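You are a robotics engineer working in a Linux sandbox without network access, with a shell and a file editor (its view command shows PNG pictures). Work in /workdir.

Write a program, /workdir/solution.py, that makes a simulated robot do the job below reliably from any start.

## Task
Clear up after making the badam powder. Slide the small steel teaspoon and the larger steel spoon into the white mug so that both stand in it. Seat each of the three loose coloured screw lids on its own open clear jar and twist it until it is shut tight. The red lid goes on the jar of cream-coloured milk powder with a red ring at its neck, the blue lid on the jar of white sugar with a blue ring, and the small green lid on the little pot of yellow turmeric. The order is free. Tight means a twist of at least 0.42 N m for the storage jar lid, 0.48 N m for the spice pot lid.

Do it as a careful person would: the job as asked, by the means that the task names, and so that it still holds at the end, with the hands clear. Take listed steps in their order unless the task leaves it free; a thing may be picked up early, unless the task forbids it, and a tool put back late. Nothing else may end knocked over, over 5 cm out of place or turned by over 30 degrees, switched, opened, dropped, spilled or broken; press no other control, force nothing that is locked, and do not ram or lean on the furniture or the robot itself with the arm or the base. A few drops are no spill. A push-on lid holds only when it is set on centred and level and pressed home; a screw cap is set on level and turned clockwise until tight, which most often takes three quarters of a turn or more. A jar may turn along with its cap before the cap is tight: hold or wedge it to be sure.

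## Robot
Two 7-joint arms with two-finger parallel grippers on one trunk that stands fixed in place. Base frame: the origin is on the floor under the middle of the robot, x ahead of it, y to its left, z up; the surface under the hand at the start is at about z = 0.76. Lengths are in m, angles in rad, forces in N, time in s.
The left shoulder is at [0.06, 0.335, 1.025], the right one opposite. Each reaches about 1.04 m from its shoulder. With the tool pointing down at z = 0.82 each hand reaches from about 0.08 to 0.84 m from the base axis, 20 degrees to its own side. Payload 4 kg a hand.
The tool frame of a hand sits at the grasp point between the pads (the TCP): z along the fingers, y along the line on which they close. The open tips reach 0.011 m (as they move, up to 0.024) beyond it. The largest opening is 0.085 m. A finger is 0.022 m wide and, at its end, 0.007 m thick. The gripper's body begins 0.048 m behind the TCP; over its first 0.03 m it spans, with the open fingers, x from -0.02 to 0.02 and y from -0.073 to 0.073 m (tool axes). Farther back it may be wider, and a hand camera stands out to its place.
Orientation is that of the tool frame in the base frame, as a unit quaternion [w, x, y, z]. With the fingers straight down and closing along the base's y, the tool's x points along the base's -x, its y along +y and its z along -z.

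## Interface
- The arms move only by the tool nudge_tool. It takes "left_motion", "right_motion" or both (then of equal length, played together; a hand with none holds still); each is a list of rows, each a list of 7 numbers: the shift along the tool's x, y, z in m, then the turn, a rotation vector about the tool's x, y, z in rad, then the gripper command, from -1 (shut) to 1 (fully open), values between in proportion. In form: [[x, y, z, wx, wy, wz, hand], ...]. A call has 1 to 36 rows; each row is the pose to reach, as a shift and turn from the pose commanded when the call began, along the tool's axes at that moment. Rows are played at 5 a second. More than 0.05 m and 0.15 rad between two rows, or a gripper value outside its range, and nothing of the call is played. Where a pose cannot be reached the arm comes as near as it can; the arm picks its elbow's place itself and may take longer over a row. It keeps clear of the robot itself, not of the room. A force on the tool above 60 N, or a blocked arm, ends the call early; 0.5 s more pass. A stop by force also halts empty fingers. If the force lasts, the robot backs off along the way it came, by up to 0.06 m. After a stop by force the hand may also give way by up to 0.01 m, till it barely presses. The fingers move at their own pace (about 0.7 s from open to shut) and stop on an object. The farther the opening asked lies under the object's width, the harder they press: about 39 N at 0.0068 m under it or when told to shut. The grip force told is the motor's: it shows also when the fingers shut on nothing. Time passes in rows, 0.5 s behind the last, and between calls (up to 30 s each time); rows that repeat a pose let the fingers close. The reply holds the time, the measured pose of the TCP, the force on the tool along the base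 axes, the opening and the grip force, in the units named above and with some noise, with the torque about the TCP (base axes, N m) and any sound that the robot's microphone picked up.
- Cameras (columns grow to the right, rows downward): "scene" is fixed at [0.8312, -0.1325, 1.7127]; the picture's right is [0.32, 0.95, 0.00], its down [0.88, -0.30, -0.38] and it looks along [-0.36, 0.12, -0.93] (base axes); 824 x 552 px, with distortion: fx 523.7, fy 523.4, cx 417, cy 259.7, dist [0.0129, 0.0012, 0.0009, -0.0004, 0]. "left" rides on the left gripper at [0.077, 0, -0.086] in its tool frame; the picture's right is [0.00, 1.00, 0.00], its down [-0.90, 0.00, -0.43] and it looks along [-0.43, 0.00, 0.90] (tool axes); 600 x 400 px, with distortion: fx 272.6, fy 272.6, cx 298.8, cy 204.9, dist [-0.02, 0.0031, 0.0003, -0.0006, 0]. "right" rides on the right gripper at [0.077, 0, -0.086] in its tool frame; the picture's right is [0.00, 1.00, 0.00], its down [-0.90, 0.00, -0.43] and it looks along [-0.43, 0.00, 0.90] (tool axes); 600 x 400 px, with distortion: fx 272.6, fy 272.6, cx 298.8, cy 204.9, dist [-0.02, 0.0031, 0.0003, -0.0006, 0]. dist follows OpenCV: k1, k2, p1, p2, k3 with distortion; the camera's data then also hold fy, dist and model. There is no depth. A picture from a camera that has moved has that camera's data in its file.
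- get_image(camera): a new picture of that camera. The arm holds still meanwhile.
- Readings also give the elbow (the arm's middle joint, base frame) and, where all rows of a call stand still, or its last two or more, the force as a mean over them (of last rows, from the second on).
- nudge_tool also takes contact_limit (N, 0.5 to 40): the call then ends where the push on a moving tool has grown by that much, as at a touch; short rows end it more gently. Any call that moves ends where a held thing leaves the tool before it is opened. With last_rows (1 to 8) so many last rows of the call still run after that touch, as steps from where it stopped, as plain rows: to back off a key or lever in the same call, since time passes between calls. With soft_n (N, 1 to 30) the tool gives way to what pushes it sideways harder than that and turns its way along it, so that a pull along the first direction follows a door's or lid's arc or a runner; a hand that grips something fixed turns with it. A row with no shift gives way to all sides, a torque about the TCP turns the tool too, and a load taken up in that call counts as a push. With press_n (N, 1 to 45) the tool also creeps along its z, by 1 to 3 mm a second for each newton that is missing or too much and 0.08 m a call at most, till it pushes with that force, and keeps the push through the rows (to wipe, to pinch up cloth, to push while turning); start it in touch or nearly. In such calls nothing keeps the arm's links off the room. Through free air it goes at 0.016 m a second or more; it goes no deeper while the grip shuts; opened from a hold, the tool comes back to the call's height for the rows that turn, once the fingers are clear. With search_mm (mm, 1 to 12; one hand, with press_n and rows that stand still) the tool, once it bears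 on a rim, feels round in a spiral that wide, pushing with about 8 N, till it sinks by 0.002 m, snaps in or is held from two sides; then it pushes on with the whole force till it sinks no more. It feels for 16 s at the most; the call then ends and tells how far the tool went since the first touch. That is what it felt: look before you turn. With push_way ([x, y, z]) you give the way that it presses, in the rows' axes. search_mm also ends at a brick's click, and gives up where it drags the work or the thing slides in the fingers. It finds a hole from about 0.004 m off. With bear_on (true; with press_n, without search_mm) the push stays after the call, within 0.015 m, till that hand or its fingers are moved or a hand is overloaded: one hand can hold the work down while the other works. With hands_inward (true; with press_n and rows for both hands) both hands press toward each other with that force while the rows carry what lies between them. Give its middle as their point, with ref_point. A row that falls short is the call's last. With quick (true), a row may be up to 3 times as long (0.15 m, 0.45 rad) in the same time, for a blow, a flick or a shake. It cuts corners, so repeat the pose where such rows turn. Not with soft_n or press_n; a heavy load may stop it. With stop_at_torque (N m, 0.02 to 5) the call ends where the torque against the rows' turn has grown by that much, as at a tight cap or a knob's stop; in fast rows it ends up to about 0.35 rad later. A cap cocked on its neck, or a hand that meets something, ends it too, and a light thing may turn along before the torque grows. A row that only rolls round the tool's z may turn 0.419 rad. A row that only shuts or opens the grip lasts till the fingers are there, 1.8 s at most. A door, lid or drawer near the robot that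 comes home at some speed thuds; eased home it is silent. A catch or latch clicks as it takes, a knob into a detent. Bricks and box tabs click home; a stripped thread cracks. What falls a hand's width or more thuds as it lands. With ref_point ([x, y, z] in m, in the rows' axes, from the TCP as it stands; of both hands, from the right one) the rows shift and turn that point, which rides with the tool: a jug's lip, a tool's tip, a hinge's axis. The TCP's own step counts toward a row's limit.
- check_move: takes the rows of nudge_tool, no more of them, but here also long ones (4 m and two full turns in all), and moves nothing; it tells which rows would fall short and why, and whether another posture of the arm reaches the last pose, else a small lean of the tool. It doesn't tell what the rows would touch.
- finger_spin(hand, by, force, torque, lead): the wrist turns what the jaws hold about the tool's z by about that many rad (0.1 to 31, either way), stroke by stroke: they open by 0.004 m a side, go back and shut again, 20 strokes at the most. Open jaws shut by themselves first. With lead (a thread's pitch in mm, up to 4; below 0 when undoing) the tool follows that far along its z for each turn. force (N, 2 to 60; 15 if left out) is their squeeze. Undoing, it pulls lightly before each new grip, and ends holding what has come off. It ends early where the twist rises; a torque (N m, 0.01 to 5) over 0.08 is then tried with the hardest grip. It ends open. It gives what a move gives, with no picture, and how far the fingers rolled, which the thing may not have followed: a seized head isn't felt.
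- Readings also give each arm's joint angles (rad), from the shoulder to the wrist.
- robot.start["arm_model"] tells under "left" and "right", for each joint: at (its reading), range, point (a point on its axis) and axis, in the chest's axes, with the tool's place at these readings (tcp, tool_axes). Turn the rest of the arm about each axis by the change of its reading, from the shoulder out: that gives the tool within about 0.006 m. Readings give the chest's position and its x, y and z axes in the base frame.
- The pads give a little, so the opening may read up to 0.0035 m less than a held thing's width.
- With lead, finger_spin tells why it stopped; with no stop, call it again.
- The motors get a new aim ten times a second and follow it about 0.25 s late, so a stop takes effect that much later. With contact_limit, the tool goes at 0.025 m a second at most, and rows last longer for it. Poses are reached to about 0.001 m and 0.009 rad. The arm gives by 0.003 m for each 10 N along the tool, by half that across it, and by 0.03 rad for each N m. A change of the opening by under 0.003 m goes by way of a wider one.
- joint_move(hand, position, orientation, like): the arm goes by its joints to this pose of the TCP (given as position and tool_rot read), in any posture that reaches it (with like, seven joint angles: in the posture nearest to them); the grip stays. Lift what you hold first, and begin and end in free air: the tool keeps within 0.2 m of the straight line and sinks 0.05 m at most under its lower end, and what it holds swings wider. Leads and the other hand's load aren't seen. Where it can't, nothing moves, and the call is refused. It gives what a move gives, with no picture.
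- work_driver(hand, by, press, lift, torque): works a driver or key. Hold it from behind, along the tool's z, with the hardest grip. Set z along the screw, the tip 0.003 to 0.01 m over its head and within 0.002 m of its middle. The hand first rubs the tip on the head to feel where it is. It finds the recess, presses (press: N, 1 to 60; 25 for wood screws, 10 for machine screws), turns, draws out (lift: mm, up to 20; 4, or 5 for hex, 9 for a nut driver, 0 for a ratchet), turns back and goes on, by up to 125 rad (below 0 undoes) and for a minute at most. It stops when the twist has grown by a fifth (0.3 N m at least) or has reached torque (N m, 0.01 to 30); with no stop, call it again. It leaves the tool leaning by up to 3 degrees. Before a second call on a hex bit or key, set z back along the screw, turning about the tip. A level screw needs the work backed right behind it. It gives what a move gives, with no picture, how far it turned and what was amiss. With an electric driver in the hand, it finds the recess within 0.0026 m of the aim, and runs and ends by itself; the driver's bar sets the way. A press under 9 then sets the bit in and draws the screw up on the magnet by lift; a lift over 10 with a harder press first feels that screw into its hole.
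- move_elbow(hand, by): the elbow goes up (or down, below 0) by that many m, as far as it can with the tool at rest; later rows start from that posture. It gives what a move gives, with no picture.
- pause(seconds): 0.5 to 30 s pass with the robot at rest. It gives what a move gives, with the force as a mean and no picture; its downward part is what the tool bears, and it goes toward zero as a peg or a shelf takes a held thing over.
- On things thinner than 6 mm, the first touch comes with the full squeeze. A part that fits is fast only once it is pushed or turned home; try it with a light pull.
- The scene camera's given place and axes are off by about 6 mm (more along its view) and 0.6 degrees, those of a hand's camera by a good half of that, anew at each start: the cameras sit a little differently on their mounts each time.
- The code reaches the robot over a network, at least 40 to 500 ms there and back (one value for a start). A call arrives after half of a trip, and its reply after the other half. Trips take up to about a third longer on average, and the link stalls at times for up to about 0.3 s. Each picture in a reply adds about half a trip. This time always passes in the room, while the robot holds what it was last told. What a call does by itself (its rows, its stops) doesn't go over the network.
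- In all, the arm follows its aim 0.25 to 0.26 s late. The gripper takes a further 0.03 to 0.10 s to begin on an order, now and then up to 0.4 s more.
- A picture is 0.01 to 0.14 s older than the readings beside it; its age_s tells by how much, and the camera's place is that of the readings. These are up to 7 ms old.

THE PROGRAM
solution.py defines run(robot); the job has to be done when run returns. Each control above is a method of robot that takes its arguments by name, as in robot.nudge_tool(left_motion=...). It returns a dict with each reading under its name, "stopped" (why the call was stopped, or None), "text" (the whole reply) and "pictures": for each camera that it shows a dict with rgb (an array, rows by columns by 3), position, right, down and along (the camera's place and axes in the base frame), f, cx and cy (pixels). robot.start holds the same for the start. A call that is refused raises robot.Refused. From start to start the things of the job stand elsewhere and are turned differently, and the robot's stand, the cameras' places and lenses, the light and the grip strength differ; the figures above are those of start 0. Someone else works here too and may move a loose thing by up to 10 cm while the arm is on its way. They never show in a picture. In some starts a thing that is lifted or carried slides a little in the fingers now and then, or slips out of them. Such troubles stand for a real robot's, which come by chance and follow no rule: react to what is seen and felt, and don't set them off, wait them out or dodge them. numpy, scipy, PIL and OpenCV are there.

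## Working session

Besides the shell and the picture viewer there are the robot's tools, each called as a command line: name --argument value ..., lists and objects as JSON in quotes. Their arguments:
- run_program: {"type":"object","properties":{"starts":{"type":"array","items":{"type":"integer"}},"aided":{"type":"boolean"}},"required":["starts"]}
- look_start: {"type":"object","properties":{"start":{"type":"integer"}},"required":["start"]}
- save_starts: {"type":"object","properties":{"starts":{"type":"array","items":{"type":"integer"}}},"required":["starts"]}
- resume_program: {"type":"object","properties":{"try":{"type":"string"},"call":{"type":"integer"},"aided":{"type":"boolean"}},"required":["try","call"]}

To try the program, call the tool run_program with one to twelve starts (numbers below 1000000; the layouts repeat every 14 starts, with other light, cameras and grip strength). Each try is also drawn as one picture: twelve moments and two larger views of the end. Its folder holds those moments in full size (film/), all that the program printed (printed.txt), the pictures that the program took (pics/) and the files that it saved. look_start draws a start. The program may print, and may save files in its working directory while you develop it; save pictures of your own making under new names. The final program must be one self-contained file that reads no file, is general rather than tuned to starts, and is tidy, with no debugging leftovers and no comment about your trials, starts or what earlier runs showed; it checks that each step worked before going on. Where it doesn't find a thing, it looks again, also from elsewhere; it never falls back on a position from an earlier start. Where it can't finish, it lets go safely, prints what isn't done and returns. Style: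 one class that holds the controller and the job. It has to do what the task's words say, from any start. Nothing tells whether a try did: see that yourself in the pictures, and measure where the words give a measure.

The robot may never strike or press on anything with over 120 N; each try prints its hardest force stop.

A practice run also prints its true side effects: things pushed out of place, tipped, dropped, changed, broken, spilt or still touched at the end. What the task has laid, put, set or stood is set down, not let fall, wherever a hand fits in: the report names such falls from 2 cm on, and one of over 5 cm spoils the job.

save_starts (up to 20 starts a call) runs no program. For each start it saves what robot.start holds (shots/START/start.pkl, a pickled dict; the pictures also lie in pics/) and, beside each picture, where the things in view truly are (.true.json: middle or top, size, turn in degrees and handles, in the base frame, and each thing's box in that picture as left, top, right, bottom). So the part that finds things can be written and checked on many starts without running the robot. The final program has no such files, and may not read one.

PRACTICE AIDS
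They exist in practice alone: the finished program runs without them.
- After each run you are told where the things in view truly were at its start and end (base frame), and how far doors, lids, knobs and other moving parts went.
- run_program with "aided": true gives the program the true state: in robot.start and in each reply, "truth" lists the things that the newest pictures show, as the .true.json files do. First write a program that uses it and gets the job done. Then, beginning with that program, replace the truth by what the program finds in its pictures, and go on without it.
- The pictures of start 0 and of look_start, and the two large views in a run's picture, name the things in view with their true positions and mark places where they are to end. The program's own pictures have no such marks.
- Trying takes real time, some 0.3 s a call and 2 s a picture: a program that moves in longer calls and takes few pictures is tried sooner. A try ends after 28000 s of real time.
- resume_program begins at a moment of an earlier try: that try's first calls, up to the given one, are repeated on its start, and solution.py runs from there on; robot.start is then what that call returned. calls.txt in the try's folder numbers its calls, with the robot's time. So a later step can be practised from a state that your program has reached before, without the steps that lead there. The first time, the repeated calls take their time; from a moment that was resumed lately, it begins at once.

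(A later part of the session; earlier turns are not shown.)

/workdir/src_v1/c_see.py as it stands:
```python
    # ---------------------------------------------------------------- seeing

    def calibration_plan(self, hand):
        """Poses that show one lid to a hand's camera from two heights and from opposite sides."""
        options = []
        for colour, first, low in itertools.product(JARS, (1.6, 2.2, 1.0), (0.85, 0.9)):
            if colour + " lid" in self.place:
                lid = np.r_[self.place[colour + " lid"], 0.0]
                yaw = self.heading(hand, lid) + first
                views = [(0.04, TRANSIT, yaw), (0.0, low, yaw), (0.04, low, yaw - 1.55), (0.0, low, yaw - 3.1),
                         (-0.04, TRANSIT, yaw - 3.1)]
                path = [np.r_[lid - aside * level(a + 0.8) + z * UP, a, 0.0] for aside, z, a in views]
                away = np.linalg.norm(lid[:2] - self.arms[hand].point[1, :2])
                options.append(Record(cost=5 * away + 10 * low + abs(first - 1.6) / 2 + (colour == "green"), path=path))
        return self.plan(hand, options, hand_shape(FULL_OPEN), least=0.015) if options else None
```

```bash
cd /workdir; cat src/a_head.py src/a_vision.py
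```

```text
"""Stand two spoons in a mug and screw three lids tight on their jars.

A tool pose is five numbers: x, y, z, yaw, pitch. The fingers always close
along a level line. At pitch 0 they point down, with the camera on the side
that yaw names; a growing pitch swings them toward that side, camera on top.
"""
import itertools
from contextlib import suppress
from types import SimpleNamespace as Record

import cv2
import numpy as np
from scipy import ndimage
from scipy.optimize import least_squares
from scipy.spatial.distance import cdist
from scipy.spatial.transform import Rotation

TABLE = 0.76          # height of the table top
TRANSIT = 0.99        # lowest tool height for moves by the joints
CARRY = 0.163         # height of a carried lid's top above the table
FULL_OPEN = 0.085
SHUT = 0.0
GIVE = 0.0012         # how far two hands give, together, for each newton between them
UP = np.array([0.0, 0.0, 1.0])
AROUND = np.array([(np.cos(angle), np.sin(angle), 0.0) for angle in np.arange(120) * np.pi / 60])
OTHER = {"left": "right", "right": "left"}
CAMERAS = ("scene", "left", "right")

# Sizes of the things; heights are above the table.
LID_HEIGHT = 0.015
SEATED = 0.0068       # top of a lid above the rim, seated but not yet turned
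TAKE_UPTURNED = -0.8  # pitch at which a lid that lies upside down is gripped; it is let go at its jar's tip_over
STORAGE_JAR = Record(radius=0.045, rim=0.123, ring=0.107, ring_radius=0.039, lid_radius=0.0405,
                     opening=FULL_OPEN, tilt=0.22, hold_height=0.082, hold_pitch=1.47, hold_short=0.014,
                     wedged=True, tip_over=1.34, tight=0.42)
SPICE_POT = Record(radius=0.028, rim=0.088, ring=0.072, ring_radius=0.0238, lid_radius=0.025,
                   opening=0.068, tilt=0.3, hold_height=0.045, hold_pitch=1.42, hold_short=0.010,
                   wedged=False, tip_over=1.25, tight=0.48)
JARS = {"red": STORAGE_JAR, "blue": STORAGE_JAR, "green": SPICE_POT}
MUG = Record(radius=0.039, rim=0.095, floor=0.007, handle_reach=0.078, handle_top=0.088)
SPOONS = {"teaspoon": Record(length=0.14, width=0.029, handle=0.009, grips=(0.02, 0.016), side=-0.012),
          "spoon": Record(length=0.189, width=0.039, handle=0.0115, grips=(0.045, 0.035, 0.055), side=0.009)}
SPOON_OPENING = 0.032
JOBS = ("red", "blue", "teaspoon", "spoon", "green")
TRIES = 7             # for each job
WORKSPACE = Record(middle=np.array([0.68, 0.05]), reach=0.45)
NEARBY = 0.13         # how far round its last place a thing is looked for first
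MOVED = 0.012         # a thing found this far from where it was planned for needs a new plan


def wrap(angle):
    return (angle + np.pi) % (2 * np.pi) - np.pi


def level(yaw):
    """Level unit vector toward yaw."""
    return np.array([np.cos(yaw), np.sin(yaw), 0.0])


def attitude(yaw, pitch):
    """Tool axes as the columns of a matrix; takes arrays too."""
    cy, sy, cp, sp = np.cos(yaw), np.sin(yaw), np.cos(pitch), np.sin(pitch)
    x = np.stack([cy * cp, sy * cp, sp], -1)
    y = np.stack([sy, -cy, 0 * cy], -1)
    z = np.stack([cy * sp, sy * sp, -cp], -1)
    return np.stack([x, y, z], -1)


def pose_for(point, yaw, pitch, on_tool=(0.0, 0.0, 0.0)):
    """The pose that brings a point given in tool axes to a point in the room."""
    return np.r_[point - attitude(yaw, pitch) @ on_tool, yaw, pitch]


def shifted(pose, by):
    return pose + np.r_[by, 0.0, 0.0]


def at_height(pose, z):
    return shifted(pose, UP * (z - pose[2]))


def fingertip(opening):
    """How far the fingertips reach beyond the tool's point at an opening."""
    return 0.024 - 0.013 * (opening / FULL_OPEN) ** 2.3


def pinch_pose(point, yaw, pitch, opening):
    """The pose with the lowest edge of the fingertips at the height of a point."""
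    return pose_for(point + UP * 0.011 * abs(np.sin(pitch)), yaw, pitch, (0, 0, fingertip(opening)))


def hand_shape(opening, load=()):
    """The hand and its load as balls in tool axes: x, y, z, radius, and 1 if it is meant to touch."""
    half, tip, shut = opening / 2, fingertip(opening), 1 - opening / FULL_OPEN
    joint = np.array([half + 0.026, tip - 0.051])
    knuckle = np.array([0.063 - 0.008 * shut ** 2, -0.087 + 0.024 * shut])
    finger = [(0.0075, half + 0.0035, tip - 0.0035, 0.0035, 1), (0.005, half + 0.008, tip - 0.028, 0.008, 1),
              (0.009, *joint, 0.009, 0), (0.008, *(joint + knuckle) / 2, 0.01, 0), (0.008, *knuckle, 0.011, 0)]
    fingers = [(x * a, y * b, *rest) for x, y, *rest in finger for a in (-1, 1) for b in (-1, 1)]
    body = [(0, 0, -0.088, 0.036), (0, 0, -0.12, 0.039), (0, 0, -0.155, 0.039), (0, 0, -0.19, 0.04),
            (0, 0, -0.23, 0.042), (0, 0, -0.27, 0.05), (0, 0, -0.31, 0.055)]
    plug = [(-0.04, y, z, 0.014) for y in (-0.006, 0.006) for z in (-0.096, -0.111)]
    camera = [(0.084, 0, -0.1, 0.021), (0.055, 0, -0.108, 0.02)]
    camera += [(0.062, y, -0.155, 0.024) for y in (-0.027, 0, 0.027)]
    return np.array(fingers + [(*ball, 0) for ball in body + plug + camera] + [(*ball, 1) for ball in load])



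def project(view, points):
    """Column and row at which a view shows points; far outside the picture for those behind it."""
    x, y, z = np.moveaxis((points - view.position) @ view.axes, -1, 0)
    x, y = np.clip([x, y] / np.maximum(z, 1e-6), -2, 2)
    k1, k2, p1, p2, k3 = view.dist
    r2 = x * x + y * y
    stretch = 1 + r2 * (k1 + r2 * (k2 + r2 * k3))
    return (view.f * (x * stretch + 2 * p1 * x * y + p2 * (r2 + 2 * x * x)) + view.cx,
            view.fy * (y * stretch + 2 * p2 * x * y + p1 * (r2 + 2 * y * y)) + view.cy)


def colours_at(view, points):
    """Colours that a view shows at a grid of points; NaN outside the picture."""
    columns, rows = np.float32(project(view, points))
    return cv2.remap(view.rgb, columns, rows, cv2.INTER_LINEAR, borderValue=(np.nan,) * 3)


def remounted(view, error):
    """The view of a camera that sits shifted and turned by error, six numbers in its own axes."""
    return Record(**{**vars(view), "position": view.position + view.axes @ error[:3],
                     "axes": view.axes @ Rotation.from_rotvec(error[3:]).as_matrix()})


def colour_cast(rgb):
    """The colour, of mean 1, in which a picture shows its whitest things."""
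    pixels = np.float32(rgb[rgb.max(2) < 250]) + 1
    whitest = pixels[pixels.min(1) >= np.percentile(pixels.min(1), 97)]
    return np.median(whitest / whitest.mean(1, keepdims=True), 0)


def tint(rgb, colour):
    """How strongly pixels show a colour, whatever white glare lies on them."""
    r, g, b = np.moveaxis(rgb, -1, 0)
    if colour == "red":
        return r - g - 0.7 * np.abs(g - b)
    if colour == "blue":
        return b - r + 0.3 * (g - r)
    if colour == "green":
        return 2 * g - r - b - np.abs(r - b) / 2
    return np.minimum(np.minimum(r, g), b)


def flatten(view, middle, height, reach, cell):
    """A map of the plane at a height round a point, rows along x, and the place of its first cell."""
    steps = np.arange(-reach, reach + cell / 2, cell)
    grid = np.stack(np.meshgrid(middle[0] + steps, middle[1] + steps, [TABLE + height], indexing="ij"), -1)[:, :, 0]
    return colours_at(view, grid), grid[0, 0, :2]


def slid(image, by):
    """An image with each cell taken from a fraction of cells farther on."""
    return cv2.warpAffine(image, np.float32([[1, 0, -by[1]], [0, 1, -by[0]]]), image.shape[1::-1],
                          borderValue=(np.nan,) * 3)


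def pile(maps, offsets):
    """Mean of maps, each taken from a whole number of cells farther on."""
    total = np.zeros_like(maps[0])
    rows, columns = total.shape
    for image, (i, j) in zip(maps, np.rint(offsets).astype(int)):
        total[max(0, -i):rows - max(0, i), max(0, -j):columns - max(0, j)] += \
            image[max(0, i):rows + min(0, i), max(0, j):columns + min(0, j)]
    return total / len(maps)


def peak(score, origin, cell):
    """The highest score in a map and its place."""
    index = np.unravel_index(np.argmax(score), score.shape)
    return score[index], origin + cell * np.array(index)


def match_circle(view, circle, middle, reach):
    """Scores from 0 to 1 and places of the best matches for a coloured disc or ring within reach of a point."""
    cell, gap = 0.002, 2.2
    rgb, origin = flatten(view, middle, circle.height, reach + circle.radius + 0.008, cell)
    strength = ndimage.gaussian_filter(tint(rgb, circle.colour), 0.6)
    normals = AROUND[::3, :2]
    answers = []
    for normal in normals:
        inside, outside = slid(strength, -gap * normal), slid(strength, gap * normal)
        if circle.kind == "disc":
            answer = np.minimum(inside - outside, inside - 10) / 40
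        elif circle.kind == "ring":
            answer = np.minimum(strength - np.maximum(inside, outside), strength + 3) / 16
        else:
            answer = np.minimum(strength - (inside + outside) / 2, 2 * (strength - inside) + 4) / 14
        answers.append(np.nan_to_num(np.clip(answer, -0.3, 1)))
    score = pile(answers, normals * circle.radius / cell)
    tops = np.argwhere(score == ndimage.maximum_filter(score, 25))
    return sorted(((score[i, j], origin + cell * np.array([i, j])) for i, j in tops), key=lambda top: -top[0])[:8]


def spoon_pattern(length):
    """For a spoon's handle and for its bowl, which lies toward x: the outline as points with outward
    directions, the points where steel glints, and the points just outside where the table is calm."""
    sides = np.array([(x, side * (0.0225 - 0.016 * x), side * np.pi / 2)
                      for x in np.linspace(-0.47, 0.16, 12) for side in (-1, 1)])
    bowl = np.array([(0.345 + 0.158 * np.cos(a), 0.104 * np.sin(a), np.arctan2(0.158 * np.sin(a), 0.104 * np.cos(a)))
                     for a in np.linspace(-2.75, 2.75, 20)])
    sides, bowl = sides * [length, length, 1], bowl * [length, length, 1]
    end = np.array([(-0.485, 0.0), (-0.46, 0.0)]) * length
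    beyond = np.array([(-length / 2 - gap, 0.0) for gap in (0.008, 0.014, 0.02)])
    hollow = np.array([(0.28, 0.0), (0.35, 0.0), (0.43, 0.0)]) * length
    around = bowl[::2, :2] + 0.008 * np.c_[np.cos(bowl[::2, 2]), np.sin(bowl[::2, 2])]
    return (sides, end, beyond), (bowl, hollow, around)


def match_spoon(view, length, middle, reach, cell, yaws, taken=()):
    """Score, and x, y and yaw, of the best match for a spoon within reach of a point but off the places taken."""
    rgb, origin = flatten(view, middle, 0.055 * length, reach + 0.5 * length + 0.025, cell)
    rgb = ndimage.gaussian_filter(rgb, (0.6, 0.6, 0))
    warmth = ndimage.gaussian_filter((rgb[..., 0] - rgb[..., 1]) / (rgb[..., 0] + rgb[..., 1] + 30), 0.001 / cell)
    down, across = np.gradient(np.log(rgb.sum(2) + 90), cell)
    steep, facing = np.hypot(down, across), np.arctan2(across, down)
    busy = ndimage.gaussian_filter(steep, 0.0015 / cell)
    busy = np.nan_to_num(np.float32(busy / (busy + 25)), nan=0.5)
    answers = []
    for angle in np.arange(24) * np.pi / 12:
        step = level(angle)[:2] * 0.002 / cell
        edge = steep / (steep + 20) * (np.cos(facing - angle) ** 6 - 0.3)
        steel = np.clip((slid(warmth, step) - slid(warmth, -step)) / 0.05, -1, 1)
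        answers.append(np.nan_to_num(np.float32(edge + 0.1 * steel)))
    places = origin + cell * np.moveaxis(np.indices(busy.shape), 0, -1)
    free = np.abs(places - middle[:2]).max(2) <= reach
    for place in taken:
        free &= np.linalg.norm(places - place[:2], axis=2) > 0.04
    best = (0.0, None)
    for yaw in yaws:
        turn = np.array([level(yaw)[:2], level(yaw + np.pi / 2)[:2]]) / cell
        product = free
        for outline, glints, calm in spoon_pattern(length):
            edges = [answers[i] for i in np.rint((outline[:, 2] + yaw) * 12 / np.pi).astype(int) % 24]
            product = product * np.maximum(0, pile(edges, outline[:, :2] @ turn)
                                           + 0.3 * pile([busy] * len(glints), glints @ turn)
                                           - 0.4 * pile([busy] * len(calm), calm @ turn))
        score, place = peak(np.sqrt(product), origin, cell)
        if score >= best[0]:
            best = score, np.r_[place, wrap(yaw)]
    return best


def trace(view, circle, span, middle, axes, radius):
    """Find a circle's outline within span of where it is expected, round middle in the x-y plane of axes.

    Returns rows of a ray in the camera's axes and how far below the circle that bit of outline lies:
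    a lid is outlined by its top edge where its wall faces away, and elsewhere by its bottom edge.
    """
    outward = AROUND @ axes.T
    drop = LID_HEIGHT * (outward @ (view.position - middle) > radius) * (circle.kind == "disc")
    feet = middle + radius * outward - drop[:, None] * axes[:, 2]
    pixel = np.linalg.norm(middle - view.position) / view.f
    steps = np.arange(-span - 3 * pixel, span + 3 * pixel, pixel / 4)
    rgb = colours_at(view, feet[:, None] + steps[:, None] * outward[:, None])
    strength = tint(rgb, circle.colour)
    if circle.kind == "disc":
        falls = [np.maximum(0, -ndimage.gaussian_filter1d(np.maximum(profile, 0), 3, order=1))
                 for profile in (strength, 300 * strength / (rgb.sum(2) + 40))]
        answer = 4 * np.sqrt(falls[0] * falls[1])
    else:
        width = 0.0012 / pixel * 4 + 2
        answer = -width ** 2 * ndimage.gaussian_filter1d(strength, width, order=2, truncate=3)
    answer = np.nan_to_num(answer)
    best = answer.argmax(1)
    weight = np.maximum(0, answer - 0.6 * answer.max(1, keepdims=True))
    weight *= np.abs(np.arange(len(steps)) - best[:, None]) < 9
    found = weight @ steps / (weight.sum(1) + 1e-9) - 0.4 * pixel * (circle.kind == "disc")
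    clear = (answer.max(1) > 3) & (np.abs(found) < span) & ~np.isnan(strength).any(1)
    return np.c_[(feet + found[:, None] * outward - view.position) @ view.axes, drop][clear]


def misfit(view, outline, middle, axes, radius):
    """How far each traced ray passes outside a circle round middle in the x-y plane of axes."""
    eye, rays = (view.position - middle) @ axes, outline[:, :3] @ view.axes.T @ axes
    hits = eye[:2] - rays[:, :2] * ((eye[2] + outline[:, 3]) / rays[:, 2])[:, None]
    return np.linalg.norm(hits, axis=1) - radius


def best_fit(errors, start):
    """Parameters that make errors, given in metres, small; wild ones count for little."""
    for scale in (0.0015, 0.0004):
        start = least_squares(errors, start, loss="cauchy", f_scale=scale, x_scale=0.001).x
    return start


def fit_circle(view, circle, shape_of, start, spans):
    """Fit the parameters from which shape_of gives a circle's middle, axes and radius to its outline in a view.

    Returns them with the share of the whole outline that agrees.
    """
    for span in spans:
        outline = trace(view, circle, span, *shape_of(start))
        if len(outline) < 20:
            return start, 0.0
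        start = best_fit(lambda guess: misfit(view, outline, *shape_of(guess)), start)
    tolerance = 1.5 * np.linalg.norm(shape_of(start)[0] - view.position) / view.f
    return start, np.sum(np.abs(misfit(view, outline, *shape_of(start))) < tolerance) / len(AROUND)


def lying(circle):
    """The shape_of for a level circle at its usual height, with x, y and the radius as the parameters."""
    return lambda guess: (np.r_[guess[:2], TABLE + circle.height], np.eye(3), guess[2])


def mouth(view, place):
    """Colours on the mug's rim, in the first row, and on rings within it, as shares of the rim's usual colour."""
    radii = (MUG.radius - 0.001) * np.linspace(1, 0.2, 17)
    colours = colours_at(view, np.r_[place, TABLE + MUG.rim] + radii[:, None, None] * AROUND)
    return colours / (np.nanmedian(colours[0], 0) + 1)


def white_and_hollow(colours):
    """Whether a mouth has an evenly bright rim round a shade of the same hue, unlike a steel bowl or a filled jar."""
    dull, bright = np.nanpercentile(colours[0].min(1), (30, 80))
    shade, hue = colours[3:].mean(2), np.ptp(colours[3:], axis=2)
    return dull > 0.83 * bright and np.nanmedian(shade) < 0.82 and np.nanmedian(hue / (shade + 0.02)) < 0.085


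def fit_mount(views, circle, places):
    """A camera's mounting error from views of one lid found at places; also the lid's place and the misfit."""
    fit = np.r_[np.zeros(6), np.mean(places, 0), circle.radius]
    for span in (0.005, 0.002):
        outlines = [trace(remounted(view, fit[:6]), circle, span, *lying(circle)(np.r_[place, fit[8]]))
                    for view, place in zip(views, places)]

        def errors(guess):
            seen = [misfit(remounted(view, guess[:6]), outline, *lying(circle)(guess[6:]))
                    for view, outline in zip(views, outlines)]
            return np.concatenate(seen + [0.06 * guess[:3], 0.04 * guess[3:6]])

        fit = best_fit(errors, fit)
        places = [fit[6:8]] * len(views)
    return fit[:6], fit[6:8], np.percentile(np.abs(errors(fit)), 80)


def fit_offset(view, seen, true):
    """The least mounting error that explains why a view shows the true points at the seen ones."""
    def errors(guess):
        pixels = np.subtract(project(remounted(view, guess), true), project(view, seen))
        return np.r_[pixels.ravel(), 60 * guess[:3], 40 * guess[3:]]

    return least_squares(errors, np.zeros(6), x_scale=0.001).x
```

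```bash
cd /workdir; cat src/b_motion.py
```

```text
class ClearUp:
    """The controller and the job. A step that fails raises RuntimeError."""

    def __init__(self, robot):
        self.robot = robot
        self.state = robot.start
        self.arms = {hand: self.read_arm(hand) for hand in OTHER}
        self.opening = dict.fromkeys(OTHER, FULL_OPEN)
        self.aim = {hand: self.measured(hand) for hand in OTHER}
        self.mount = {camera: np.zeros(6) for camera in CAMERAS}
        self.cast = {camera: colour_cast(robot.start["pictures"][camera]["rgb"]) for camera in CAMERAS}
        self.calibrated = {}  # the lid on which each hand's camera was calibrated
        self.place = {}      # x, y of each known thing, and for a spoon the yaw toward its bowl
        self.unseen = set()  # things that were not found at their places
        self.empty = {name: [] for name in SPOONS}  # places at which a close look has found no spoon
        self.load = {}       # what each hand carries, and where it came from
        self.way_in = {}     # the poses by which a hand came to a jar's side
        self.capped = set()  # colours whose lid sits on its jar, tight or not
        self.done = set()

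    # ------------------------------------------------------------ kinematics

    def read_arm(self, hand):
        model = self.robot.start["arm_model"][hand]
        chest = np.array(self.robot.start["chest position"])
        axis = np.array(model["axis"])
        axis /= np.linalg.norm(axis, axis=1, keepdims=True)
        limits = np.array(model["range"]) + [0.1, -0.1]
        limits[3, 0] = 0.3
        return Record(at=np.array(model["at"]), low=limits[:, 0], high=limits[:, 1], axis=axis,
                      cross=np.cross(np.eye(3), axis[:, None]), point=np.array(model["point"]) + chest,
                      tcp=np.array(model["tcp"]) + chest, axes=np.array(model["tool_axes"]).T)

    def chain(self, hand, q):
        """Tool position and axes, and each joint's point and axis, for arrays of joint angles."""
        arm = self.arms[hand]
        turn, shift = np.broadcast_to(np.eye(3), q.shape[:-1] + (3, 3)), 0.0
        points, spins = [], []
        for i, cross in enumerate(arm.cross):
            points.append(turn @ arm.point[i] + shift)
            spins.append(turn @ arm.axis[i])
            angle = (q[..., i] - arm.at[i])[..., None, None]
            turn = turn @ (np.eye(3) + np.sin(angle) * cross + (1 - np.cos(angle)) * (cross @ cross))
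            shift = points[-1] - turn @ arm.point[i]
        return turn @ arm.tcp + shift, turn @ arm.axes, np.stack(points, -2), np.stack(spins, -2)

    def solve(self, hand, q, poses, steps):
        """Least joint motion from each q to each pose, and whether it gets there."""
        arm = self.arms[hand]
        goal, low, high = attitude(poses[:, 3], poses[:, 4]), np.minimum(arm.low, q), np.maximum(arm.high, q)
        for _ in range(steps):
            tcp, axes, points, spins = self.chain(hand, q)
            error = np.c_[poses[:, :3] - tcp, 0.15 * np.cross(axes, goal, axis=1).sum(2)]
            reached = (np.linalg.norm(error, axis=1) < 5e-4) & ((axes * goal).sum((1, 2)) > 2)
            jacobian = np.concatenate([np.cross(spins, tcp[:, None] - points), 0.3 * spins], 2)
            for _ in range(2):
                square = jacobian.transpose(0, 2, 1) @ jacobian + 2e-5 * np.eye(6)
                change = (jacobian @ np.linalg.solve(square, error[..., None]))[..., 0]
                jacobian[((q <= low) & (change < 0)) | ((q >= high) & (change > 0))] = 0
            change /= np.maximum(1, np.abs(change).max(1, keepdims=True) / 0.3)
            q = np.clip(q + change, low, high)
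        return q, reached

    def heading(self, hand, point):
        """Direction from a hand's shoulder to a point."""
        away = np.asarray(point)[..., :2] - self.arms[hand].point[1, :2]
        return np.arctan2(away[..., 1], away[..., 0])

    def posture(self, hand, poses, swivel):
        """Joint angles for poses, with the elbow up and swung out by about swivel."""
        arm = self.arms[hand]
        sign = arm.axis[0, 2]
        heading = self.heading(hand, poses[:, :3] - 0.3 * attitude(poses[:, 3], poses[:, 4])[..., 2])
        roll = wrap(poses[:, 3] - heading)
        q = np.tile([0.0, 0.6, 0.0, 1.5, 0.0, 1.04, 0.0], (len(poses), 1))
        q[:, 0], q[:, 2] = sign * heading + 0.6 * swivel, -swivel
        q[:, 5] -= poses[:, 4] * np.cos(roll)
        q[:, 6] = sign * roll
        return self.solve(hand, np.clip(q, arm.low, arm.high), poses, 25)

    # -------------------------------------------------------------- planning

    def obstacles(self, touch=()):
        """The known things as upright cylinders: x, y, radius, height, and 1 if they may be touched."""
        found = [(0.0, 0.0, 0.045, 1.0, 0)]  # the robot's own mast
        for name, place in self.place.items():
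            colour, _, kind = name.rpartition(" ")
            if kind == "lid":
                parts = [(place, JARS[colour].lid_radius, LID_HEIGHT)]
            elif kind == "jar":
                parts = [(place, JARS[colour].radius, JARS[colour].rim + SEATED)]
            elif kind == "mug":
                parts = [(place, MUG.radius, MUG.rim)]
                found.append((*place, MUG.handle_reach, MUG.handle_top, 1))
                if "mug" not in touch:
                    parts += [(place, 0.4 * SPOONS[spoon].length, 0.92 * SPOONS[spoon].length)
                              for spoon in SPOONS if spoon in self.done]
            else:
                half = level(place[2])[:2] * (SPOONS[name].length / 2 - 0.01)
                parts = [(place[:2] + half * s, 0.018 if s > 0.5 else 0.009, 0.015) for s in np.linspace(-1, 1, 9)]
            found += [(*middle, radius, height, name in touch) for middle, radius, height in parts]
        return np.array(found)

    def balls(self, hand, q, shape):
        """The balls that cover a hand and its arm at each row of q, as hand_shape lists them."""
        tcp, axes, points, _ = self.chain(hand, q)
        share = np.linspace(0, 1, 6)[:, None]
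        links = [points[:, None, a] * (1 - share) + points[:, None, b] * share for a, b in ((1, 3), (3, 5))]
        on_hand = tcp[:, None] + shape[:, :3] @ axes.transpose(0, 2, 1)
        sizes = np.r_[shape[:, 3:], np.tile([0.056, 0], (12, 1))]
        return np.c_[np.concatenate([on_hand] + links, 1).reshape(-1, 3), np.tile(sizes, (len(q), 1))]

    def other_arm(self, hand):
        other = OTHER[hand]
        return self.balls(other, self.joints(other)[None], hand_shape(self.opening[other]))

    def clearance(self, hand, q, shape, things, other):
        """Least gap, over the rows of q, to the things and the other arm's balls; to the table only if it is tight."""
        balls = self.balls(hand, q, shape)
        radii, touches = balls[:, 3:4], balls[:, 4:]
        beside = cdist(balls[:, :2], things[:, :2]) - things[:, 2]
        above = balls[:, 2:3] - TABLE - things[:, 3]
        gap = np.where((beside > 0) & (above > 0), np.hypot(beside, above), np.maximum(beside, above))
        table = (balls[:, 2:3] - radii - TABLE + touches).min()
        return min(table if table < 0.003 else 1.0, (gap - radii + touches * things[:, 4]).min(),
                   (cdist(balls[:, :3], other[:, :3]) - radii - other[:, 3]).min())

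    def plan(self, hand, options, shape, touch=(), from_here=False, other=None, least=0.003):
        """The cheapest option whose path the arm can follow without touching anything, or None.

        An option has a cost and a path of poses. It comes back with the joint angles along it.
        """
        swivels = (0.0,) if from_here else (0.0, -0.5, 0.5)
        options = [Record(**vars(option), swivel=swivel, hand=hand) for option in options for swivel in swivels]
        paths = np.array([option.path for option in options])
        if from_here:
            q, able = np.tile(self.joints(hand), (len(paths), 1)), np.ones(len(paths), bool)
            here = np.tile(self.pose(hand, paths[0, 0, 3]), (len(paths), 1, 1))
            paths = np.concatenate([here, paths], 1)
        else:
            q, able = self.posture(hand, paths[:, 0], np.array([option.swivel for option in options]))
        track, marks = [q], [0]
        for start, end in zip(paths.transpose(1, 0, 2), paths.transpose(1, 0, 2)[1:]):
            steps = int(np.ceil((np.abs(end - start) / [0.04, 0.04, 0.03, 0.3, 0.2]).max())) or 1
            for i in range(1, steps + 1):
                q = q.copy()
                if able.any():
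                    q[able], able[able] = self.solve(hand, q[able], (start + (end - start) * i / steps)[able], 5)
                track.append(q)
            marks.append(len(track) - 1)
        track = np.stack(track, 1)
        things, other, best = self.obstacles(touch), self.other_arm(hand) if other is None else other, None
        for i in sorted(np.flatnonzero(able), key=lambda i: options[i].cost):
            option = options[i]
            if best and option.cost >= best.cost:
                break
            option.q, option.marks = track[i], marks
            option.gap = self.clearance(hand, track[i, int(from_here):], shape, things, other)
            room = np.minimum(track[i] - self.arms[hand].low, self.arms[hand].high - track[i]).min()
            option.cost += 120 * max(0.0, 0.018 - option.gap) + 3 * max(0.0, 0.25 - room) + 0.2 * abs(option.swivel)
            if option.gap >= least and (not best or option.cost < best.cost):
                best = option
        return best

    # ---------------------------------------------------------------- moving

    def joints(self, hand):
        return np.array(self.state[hand + "_joint angles"])

    def measured(self, hand):
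        w, x, y, z = self.state[hand + "_tool_rot"]
        return np.array(self.state[hand + "_position"]), Rotation.from_quat([x, y, z, w]).as_matrix()

    def pose(self, hand, near_yaw=0.0):
        """The pose that a hand is aimed at, with its yaw within half a turn of near_yaw."""
        position, axes = self.aim[hand]
        yaw = near_yaw + wrap(np.arctan2(axes[0, 1], -axes[1, 1]) - near_yaw)
        return np.r_[position, yaw, np.arctan2(axes[2, 0], -axes[2, 2])]

    def command(self, name, **arguments):
        try:
            self.state = getattr(self.robot, name)(**arguments)
        except self.robot.Refused as refusal:
            raise RuntimeError(f"{name} was refused: {refusal}") from None
        return self.state["stopped"]

    def move(self, hand, *path, step=0.04, turn=0.13, rest=0, **feel):
        """Go through poses in straight lines. Returns True if a stop asked for in feel ended it."""
        poses = [self.pose(hand, path[0][3])]
        for goal in path:
            span = goal - poses[-1]
            count = int(np.ceil(max(np.linalg.norm(span[:3]) / step, np.linalg.norm(span[3:]) / turn))) or 1
            poses += [goal - span * (count - i) / count for i in range(1, count + 1)]
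        poses = poses[1:] + [poses[-1]] * rest
        grip = 2 * self.opening[hand] / FULL_OPEN - 1
        for first in range(0, len(poses), 36):
            origin, axes = self.aim[hand]
            rows = []
            for pose in poses[first:first + 36]:
                self.aim[hand] = pose[:3], attitude(*pose[3:])
                turned = Rotation.from_matrix(axes.T @ self.aim[hand][1]).as_rotvec()
                rows.append(np.r_[(pose[:3] - origin) @ axes, turned, grip].tolist())
            try:
                stopped = self.command("nudge_tool", **{hand + "_motion": rows}, **feel)
            except RuntimeError:
                self.aim[hand] = origin, axes
                raise
            position, axes = self.measured(hand)
            astray = (np.linalg.norm(position - self.aim[hand][0]) > 0.025
                      or np.trace(axes.T @ self.aim[hand][1]) < 2.97)
            if stopped or astray or "press_n" in feel:
                self.aim[hand] = position, axes
            if stopped and "asked" in stopped:
                return True
            if stopped or astray:
                raise RuntimeError(f"the {hand} hand stopped short: {stopped}")
        return False

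    def settle(self, hand, pose):
        """Go to a pose in free air, and take out any offset that earlier touches have left."""
        for _ in range(3):
            self.move(hand, pose, step=0.025, rest=2)
            if np.linalg.norm(self.measured(hand)[0] - pose[:3]) < 0.0017:
                break
            self.aim[hand] = self.measured(hand)

    def set_grip(self, hand, opening):
        """Open or shut the fingers; returns the opening that they come to."""
        self.opening[hand] = opening
        self.move(hand, self.pose(hand))
        return self.state[hand + "_opening"]

    def free_routes(self, hand, goal, load):
        """The ways to a posture, straight or by a raised one, that keep well clear of everything."""
        start = self.joints(hand)
        shape, things, other = hand_shape(self.opening[hand], load), self.obstacles(), self.other_arm(hand)
        routes = [[goal]] + [[start + (goal - start) * share - np.eye(7)[1] * lift, goal]
                             for lift in (0.2, 0.45) for share in (0.5, 0.15, 0.85)]
        gaps = [self.clearance(hand, np.concatenate([np.linspace(a, b, 16)[1:] for a, b in
                                                     zip([start] + route, route)]), shape, things, other)
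                for route in routes]
        return [route for route, gap in zip(routes, gaps) if gap >= np.clip(max(gaps) - 0.003, 0.003, 0.03)]

    def swing(self, hand, q):
        """Go by the joints to a posture; False if the robot finds no way there."""
        position, axes = self.chain(hand, q)[:2]
        x, y, z, w = Rotation.from_matrix(axes).as_quat().tolist()
        try:
            stopped = self.command("joint_move", hand=hand, position=position.tolist(),
                                   orientation=[w, x, y, z], like=q.tolist())
        except RuntimeError:
            return False
        self.aim[hand] = self.measured(hand)
        if stopped:
            raise RuntimeError(f"the {hand} arm stopped on its way: {stopped}")
        return True

    def travel(self, hand, goal, load=()):
        """Go through free air to the posture goal, over whatever stands between."""
        for refused in range(7):
            if np.abs(goal - self.joints(hand)).max() < 0.05:
                return
            routes = self.free_routes(hand, goal, load)
            if routes and all(self.swing(hand, q) for q in routes[refused % len(routes)]):
                return
        raise RuntimeError(f"there is no free way for the {hand} arm")

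    def withdraw(self, hand, touch=()):
        """Bring a hand up to the transit height, by the way it came or else backing out along its fingers."""
        here, way = self.pose(hand), self.way_in.pop(hand, None)
        if here[2] > TRANSIT - 0.01:
            return
        if way:
            depth = np.linalg.norm((here - way[-1])[:3])
            self.move(hand, *[pose for pose in way[-2::-1] if np.linalg.norm((pose - way[-1])[:3]) > depth], way[0],
                      step=0.025)
            return
        inward = -level(self.heading(hand, here))
        options = []
        for back, pull, steepen in itertools.product((0.04, 0.025, 0.06, 0), (0, 0.04, 0.08, 0.14), (0, 0.3, 0.6)):
            out = shifted(here, -back * attitude(*here[3:])[:, 2])
            top = at_height(shifted(out, pull * inward), max(TRANSIT, out[2]))
            top[4] -= steepen * np.clip(here[4], -1, 1)
            half = (out + top) / 2
            half[4] = (out[4] + 2 * top[4]) / 3
            options.append(Record(cost=10 * abs(back - 0.04) + 4 * pull + steepen / 2, path=[out, half, top]))
        way = self.plan(hand, options, hand_shape(self.opening[hand]), touch, from_here=True, least=-1) or options[0]
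        self.move(hand, way.path[0], step=0.02)
        self.move(hand, *way.path[1:])

    def park_posture(self, hand):
        """Beside the robot, out of the other arm's way and of the scene camera's view."""
        shoulder = self.arms[hand].point[1]
        pose = np.array([[shoulder[0] + 0.25, shoulder[1] * 1.35, 1.06, 0.0, 0.25]])
        return self.posture(hand, pose, np.zeros(1))[0][0]

    def park(self, hand):
        self.withdraw(hand)
        self.travel(hand, self.park_posture(hand))
```

```bash
cd /workdir; cat src/c_see.py
```

```text
    # ---------------------------------------------------------------- seeing

    def look(self, camera):
        picture = self.robot.get_image(camera=camera)["pictures"][camera]
        view = Record(rgb=np.float32(picture["rgb"] / self.cast[camera]), position=np.array(picture["position"]),
                      axes=np.array([picture[axis] for axis in ("right", "down", "along")]).T,
                      f=picture["f"], fy=picture.get("fy", picture["f"]), cx=picture["cx"], cy=picture["cy"],
                      dist=picture.get("dist", np.zeros(5)))
        return remounted(view, self.mount[camera])

    def circle(self, name):
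        """The circle by which a round thing is known: a lid's top, an open jar's ring, the mug's rim."""
        if name == "mug":
            return Record(kind="rim", colour="white", radius=MUG.radius - 0.001, height=MUG.rim)
        colour, part = name.split()
        jar = JARS[colour]
        if part == "ring" or (part == "jar" and colour not in self.capped):
            return Record(kind="ring", colour=colour, radius=jar.ring_radius, height=jar.ring)
        return Record(kind="disc", colour=colour, radius=jar.lid_radius,
                      height=LID_HEIGHT if part == "lid" else jar.rim + 0.005)

    def spot_spoon(self, view, name, middle, reach, least):
        """Where a view shows a spoon lying, or None. What may be the other spoon is passed over.

        If middle has a yaw, it is where the spoon is known to lie, and just there a faint match will do.
        """
        length, rival = SPOONS[name].length, next(other for other in SPOONS if other != name)
        fine, faint = np.linspace(-0.1, 0.1, 13), None
        taken = [self.place[rival]] if rival in self.place and rival not in self.unseen else []
        if len(middle) == 3:
            score, place = match_spoon(view, length, middle, 0.008, 0.001, middle[2] + fine)
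            if score > 0.27:
                faint, least = place, max(least, score + 0.06)
        else:
            taken += self.empty[name]
        for _ in range(2):
            score, place = match_spoon(view, length, middle, reach, 0.002, np.arange(120) * np.pi / 60, taken)
            if score < least:
                break
            near = place[2] + fine
            if rival in self.done or match_spoon(view, SPOONS[rival].length, place, 0.035, 0.002, near)[0] < score:
                return match_spoon(view, length, place, 0.005, 0.001, near)[1]
            taken.append(place)
        return faint

    def spot(self, view, name, middle, reach, whole=False):
        """Where a view shows a thing within reach of a point, or None; with whole, it must be all in sight."""
        if name in SPOONS:
            return self.spot_spoon(view, name, middle, reach, 0.4 if whole else 0.38)
        circle = self.circle(name)
        for score, place in match_circle(view, circle, middle, reach):
            if score < (0.3 if circle.kind == "ring" else 0.45) + 0.15 * whole:
                break
            fit, share = fit_circle(view, circle, lying(circle), np.r_[place, circle.radius], (0.004, 0.002))
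            expected = not whole and not self.differ(fit[:2], middle)
            if share > 0.4 and abs(fit[2] / circle.radius - 1) < 0.12:
                if name != "mug" or expected or white_and_hollow(mouth(view, fit[:2])):
                    return fit[:2]
        return None

    def find(self, hand, name):
        """Measure a thing's place with a hand's camera, if need be from a little higher."""
        place, here = self.spot(self.look(hand), name, self.place[name], NEARBY), self.pose(hand)
        if place is None:
            self.move(hand, shifted(here, UP * 0.04), step=0.02, rest=3)
            place = self.spot(self.look(hand), name, self.place[name], NEARBY)
            self.move(hand, here, step=0.02)
        if place is None:
            self.unseen.add(name)
            self.empty.get(name, []).append(self.place[name])
            raise RuntimeError(f"the {name} is not to be seen where it was")
        self.unseen.discard(name)
        self.place[name] = place

    def mug_mouth(self):
        """Where the scene camera shows the mug and how bright each bit of its mouth, or None."""
        view = self.look("scene")
        place = self.spot(view, "mug", self.place["mug"], NEARBY, whole=True)
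        return None if place is None else Record(place=place, shade=mouth(view, place).mean(2))

    def upside_down(self, hand, name):
        """Whether a hand's camera shows a lid as a bright rim round a shaded hollow."""
        circle = self.circle(name)
        radii = circle.radius - np.array([0.0008, 0.0016, 0.0024, 0.0055, 0.007])
        points = np.r_[self.place[name], TABLE + circle.height] + radii[:, None, None] * AROUND
        bright = colours_at(self.look(hand), points).max(2)
        return np.nanmedian(bright[:3].max(0) / (bright[3:].mean(0) + 1)) > 1.2

    def find_held_lid(self, hand, colour, pitch):
        """The middle of a held lid's top in tool axes, and the tool's pitch that holds the lid level."""
        position, axes = self.measured(hand)
        circle = self.circle(colour + " lid")

        def shape_of(guess):
            return position + axes @ guess[:3], axes @ attitude(0.0, guess[3]).T, circle.radius

        fit, share = fit_circle(self.look(hand), circle, shape_of,
                                np.r_[self.lid_on_tool(JARS[colour], pitch), pitch], (0.014, 0.006, 0.002))
        if share < 0.6 or abs(fit[3] - pitch) > 0.3:
            raise RuntimeError(f"the {colour} lid does not lie well in the fingers")
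        return fit[:3], fit[3]

    def things(self):
        """The names of the things that should be standing or lying on the table."""
        return ([colour + " jar" for colour in JARS] + [colour + " lid" for colour in JARS if colour not in self.capped]
                + ["mug"] + [name for name in SPOONS if name not in self.done])

    def missing(self):
        return [name for name in self.things() if name not in self.place or name in self.unseen]

    def take_in(self, view, names, middle, reach):
        """Bring the places of things up to date from one view; small differences leave finer measurements alone."""
        for name in names:
            place = None if name in self.missing() else self.spot(view, name, self.place[name], NEARBY, whole=True)
            if place is None:
                place = self.spot(view, name, middle, reach, whole=True)
            if place is not None:
                self.unseen.discard(name)
                if name not in self.place or self.differ(place, self.place[name]):
                    self.place[name] = place

    @staticmethod
    def differ(place, other):
        change = place - other
        return np.linalg.norm(change[:2]) > MOVED or np.any(np.abs(wrap(change[2:])) > 0.15)

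    def review(self, view):
        """Check in a view which jars bear their lids, and that no spoon lies beside the mug."""
        for colour in JARS:
            jar = self.place.get(colour + " jar")
            if jar is None:
                continue
            if self.spot(view, colour + " ring", jar, 0.03, whole=True) is not None:
                self.capped.discard(colour)
                self.done.discard(colour)
            elif self.spot(view, colour + " top", jar, 0.03, whole=True) is not None:
                self.capped.add(colour)
                self.place.pop(colour + " lid", None)
        for name in self.done & set(SPOONS):
            if self.spot(view, name, self.place["mug"], 0.2, whole=True) is not None:
                self.done.remove(name)

    def survey(self):
        """With the arms parked, find all things: in the scene picture, and what that misses from the hands."""
        view = self.look("scene")
        self.review(view)
        self.take_in(view, self.things(), WORKSPACE.middle, WORKSPACE.reach)
        for hand in OTHER:
            side = np.sign(self.arms[hand].point[1, 1])
            for ahead, aside in ((0.45, 0.1), (0.45, 0.32), (0.72, 0.32), (0.72, 0.1)):
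                pose = np.array([ahead, side * aside, TRANSIT + 0.07, 0.0, 0.45])
                q, able = self.posture(hand, pose[None], np.zeros(1))
                if self.missing() and able[0]:
                    self.travel(hand, q[0])
                    self.take_in(self.look(hand), self.missing(), pose[:2] + [0.06, 0.0], 0.25)
            self.park(hand)

    def calibration_plan(self, hand):
        """Poses that show one lid to a hand's camera from two heights and from opposite sides."""
        options = []
        for colour, first, low in itertools.product(JARS, (1.6, 2.2, 1.0), (0.85, 0.9)):
            if colour + " lid" in self.place:
                lid = np.r_[self.place[colour + " lid"], 0.0]
                yaw = self.heading(hand, lid) + first
                views = [(0.04, TRANSIT, yaw), (0.0, low, yaw), (0.04, low, yaw - 1.55), (0.0, low, yaw - 3.1),
                         (-0.04, TRANSIT, yaw - 3.1)]
                path = [np.r_[lid - aside * level(a + 0.8) + z * UP, a, 0.0] for aside, z, a in views]
                away = np.linalg.norm(lid[:2] - self.arms[hand].point[1, :2])
                cost = 5 * away + 10 * low + abs(first - 1.6) / 2 + (colour == "green")
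                options.append(Record(cost=cost, path=path, name=colour + " lid"))
        return self.plan(hand, options, hand_shape(FULL_OPEN), least=0.015) if options else None

    def calibrate_hand(self, hand):
        """Learn how a hand's camera really sits."""
        plan = self.calibration_plan(hand)
        if not plan:
            raise RuntimeError(f"there is no lid to show to the {hand} camera")
        self.mount[hand] = np.zeros(6)
        self.travel(hand, plan.q[0])
        views, places = [], []
        for pose in plan.path:
            self.move(hand, pose, rest=4)
            views.append(self.look(hand))
            places.append(self.spot(views[-1], plan.name, self.place[plan.name], NEARBY))
        self.park(hand)
        if any(place is None for place in places) or np.ptp(places, axis=0).max() > 0.025:
            raise RuntimeError(f"the {plan.name} did not keep still for the {hand} camera")
        mount, place, spread = fit_mount(views, self.circle(plan.name), places)
        if spread > 0.0012:
            raise RuntimeError(f"the pictures of the {hand} camera do not agree")
        self.mount[hand], self.place[plan.name] = mount, place
        self.calibrated[hand] = plan.name

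    def calibrate(self):
        """Calibrate the hands' cameras, then the scene camera by the lids that they have measured."""
        for hand in OTHER:
            if hand not in self.calibrated:
                self.calibrate_hand(hand)
        names = set(self.calibrated.values()) & set(self.place)
        self.mount["scene"] = np.zeros(6)
        view = self.look("scene")
        pairs = [(self.spot(view, name, self.place[name], 0.04), self.place[name]) for name in names]
        points = [[np.r_[place, TABLE + LID_HEIGHT] for place in pair] for pair in pairs if pair[0] is not None]
        if points:
            self.mount["scene"] = fit_offset(view, *np.swapaxes(points, 0, 1))
            view = remounted(view, self.mount["scene"])
            for name in set(self.place) - names:
                place = self.spot(view, name, self.place[name], 0.04)
                self.place[name] = self.place[name] if place is None else place
```

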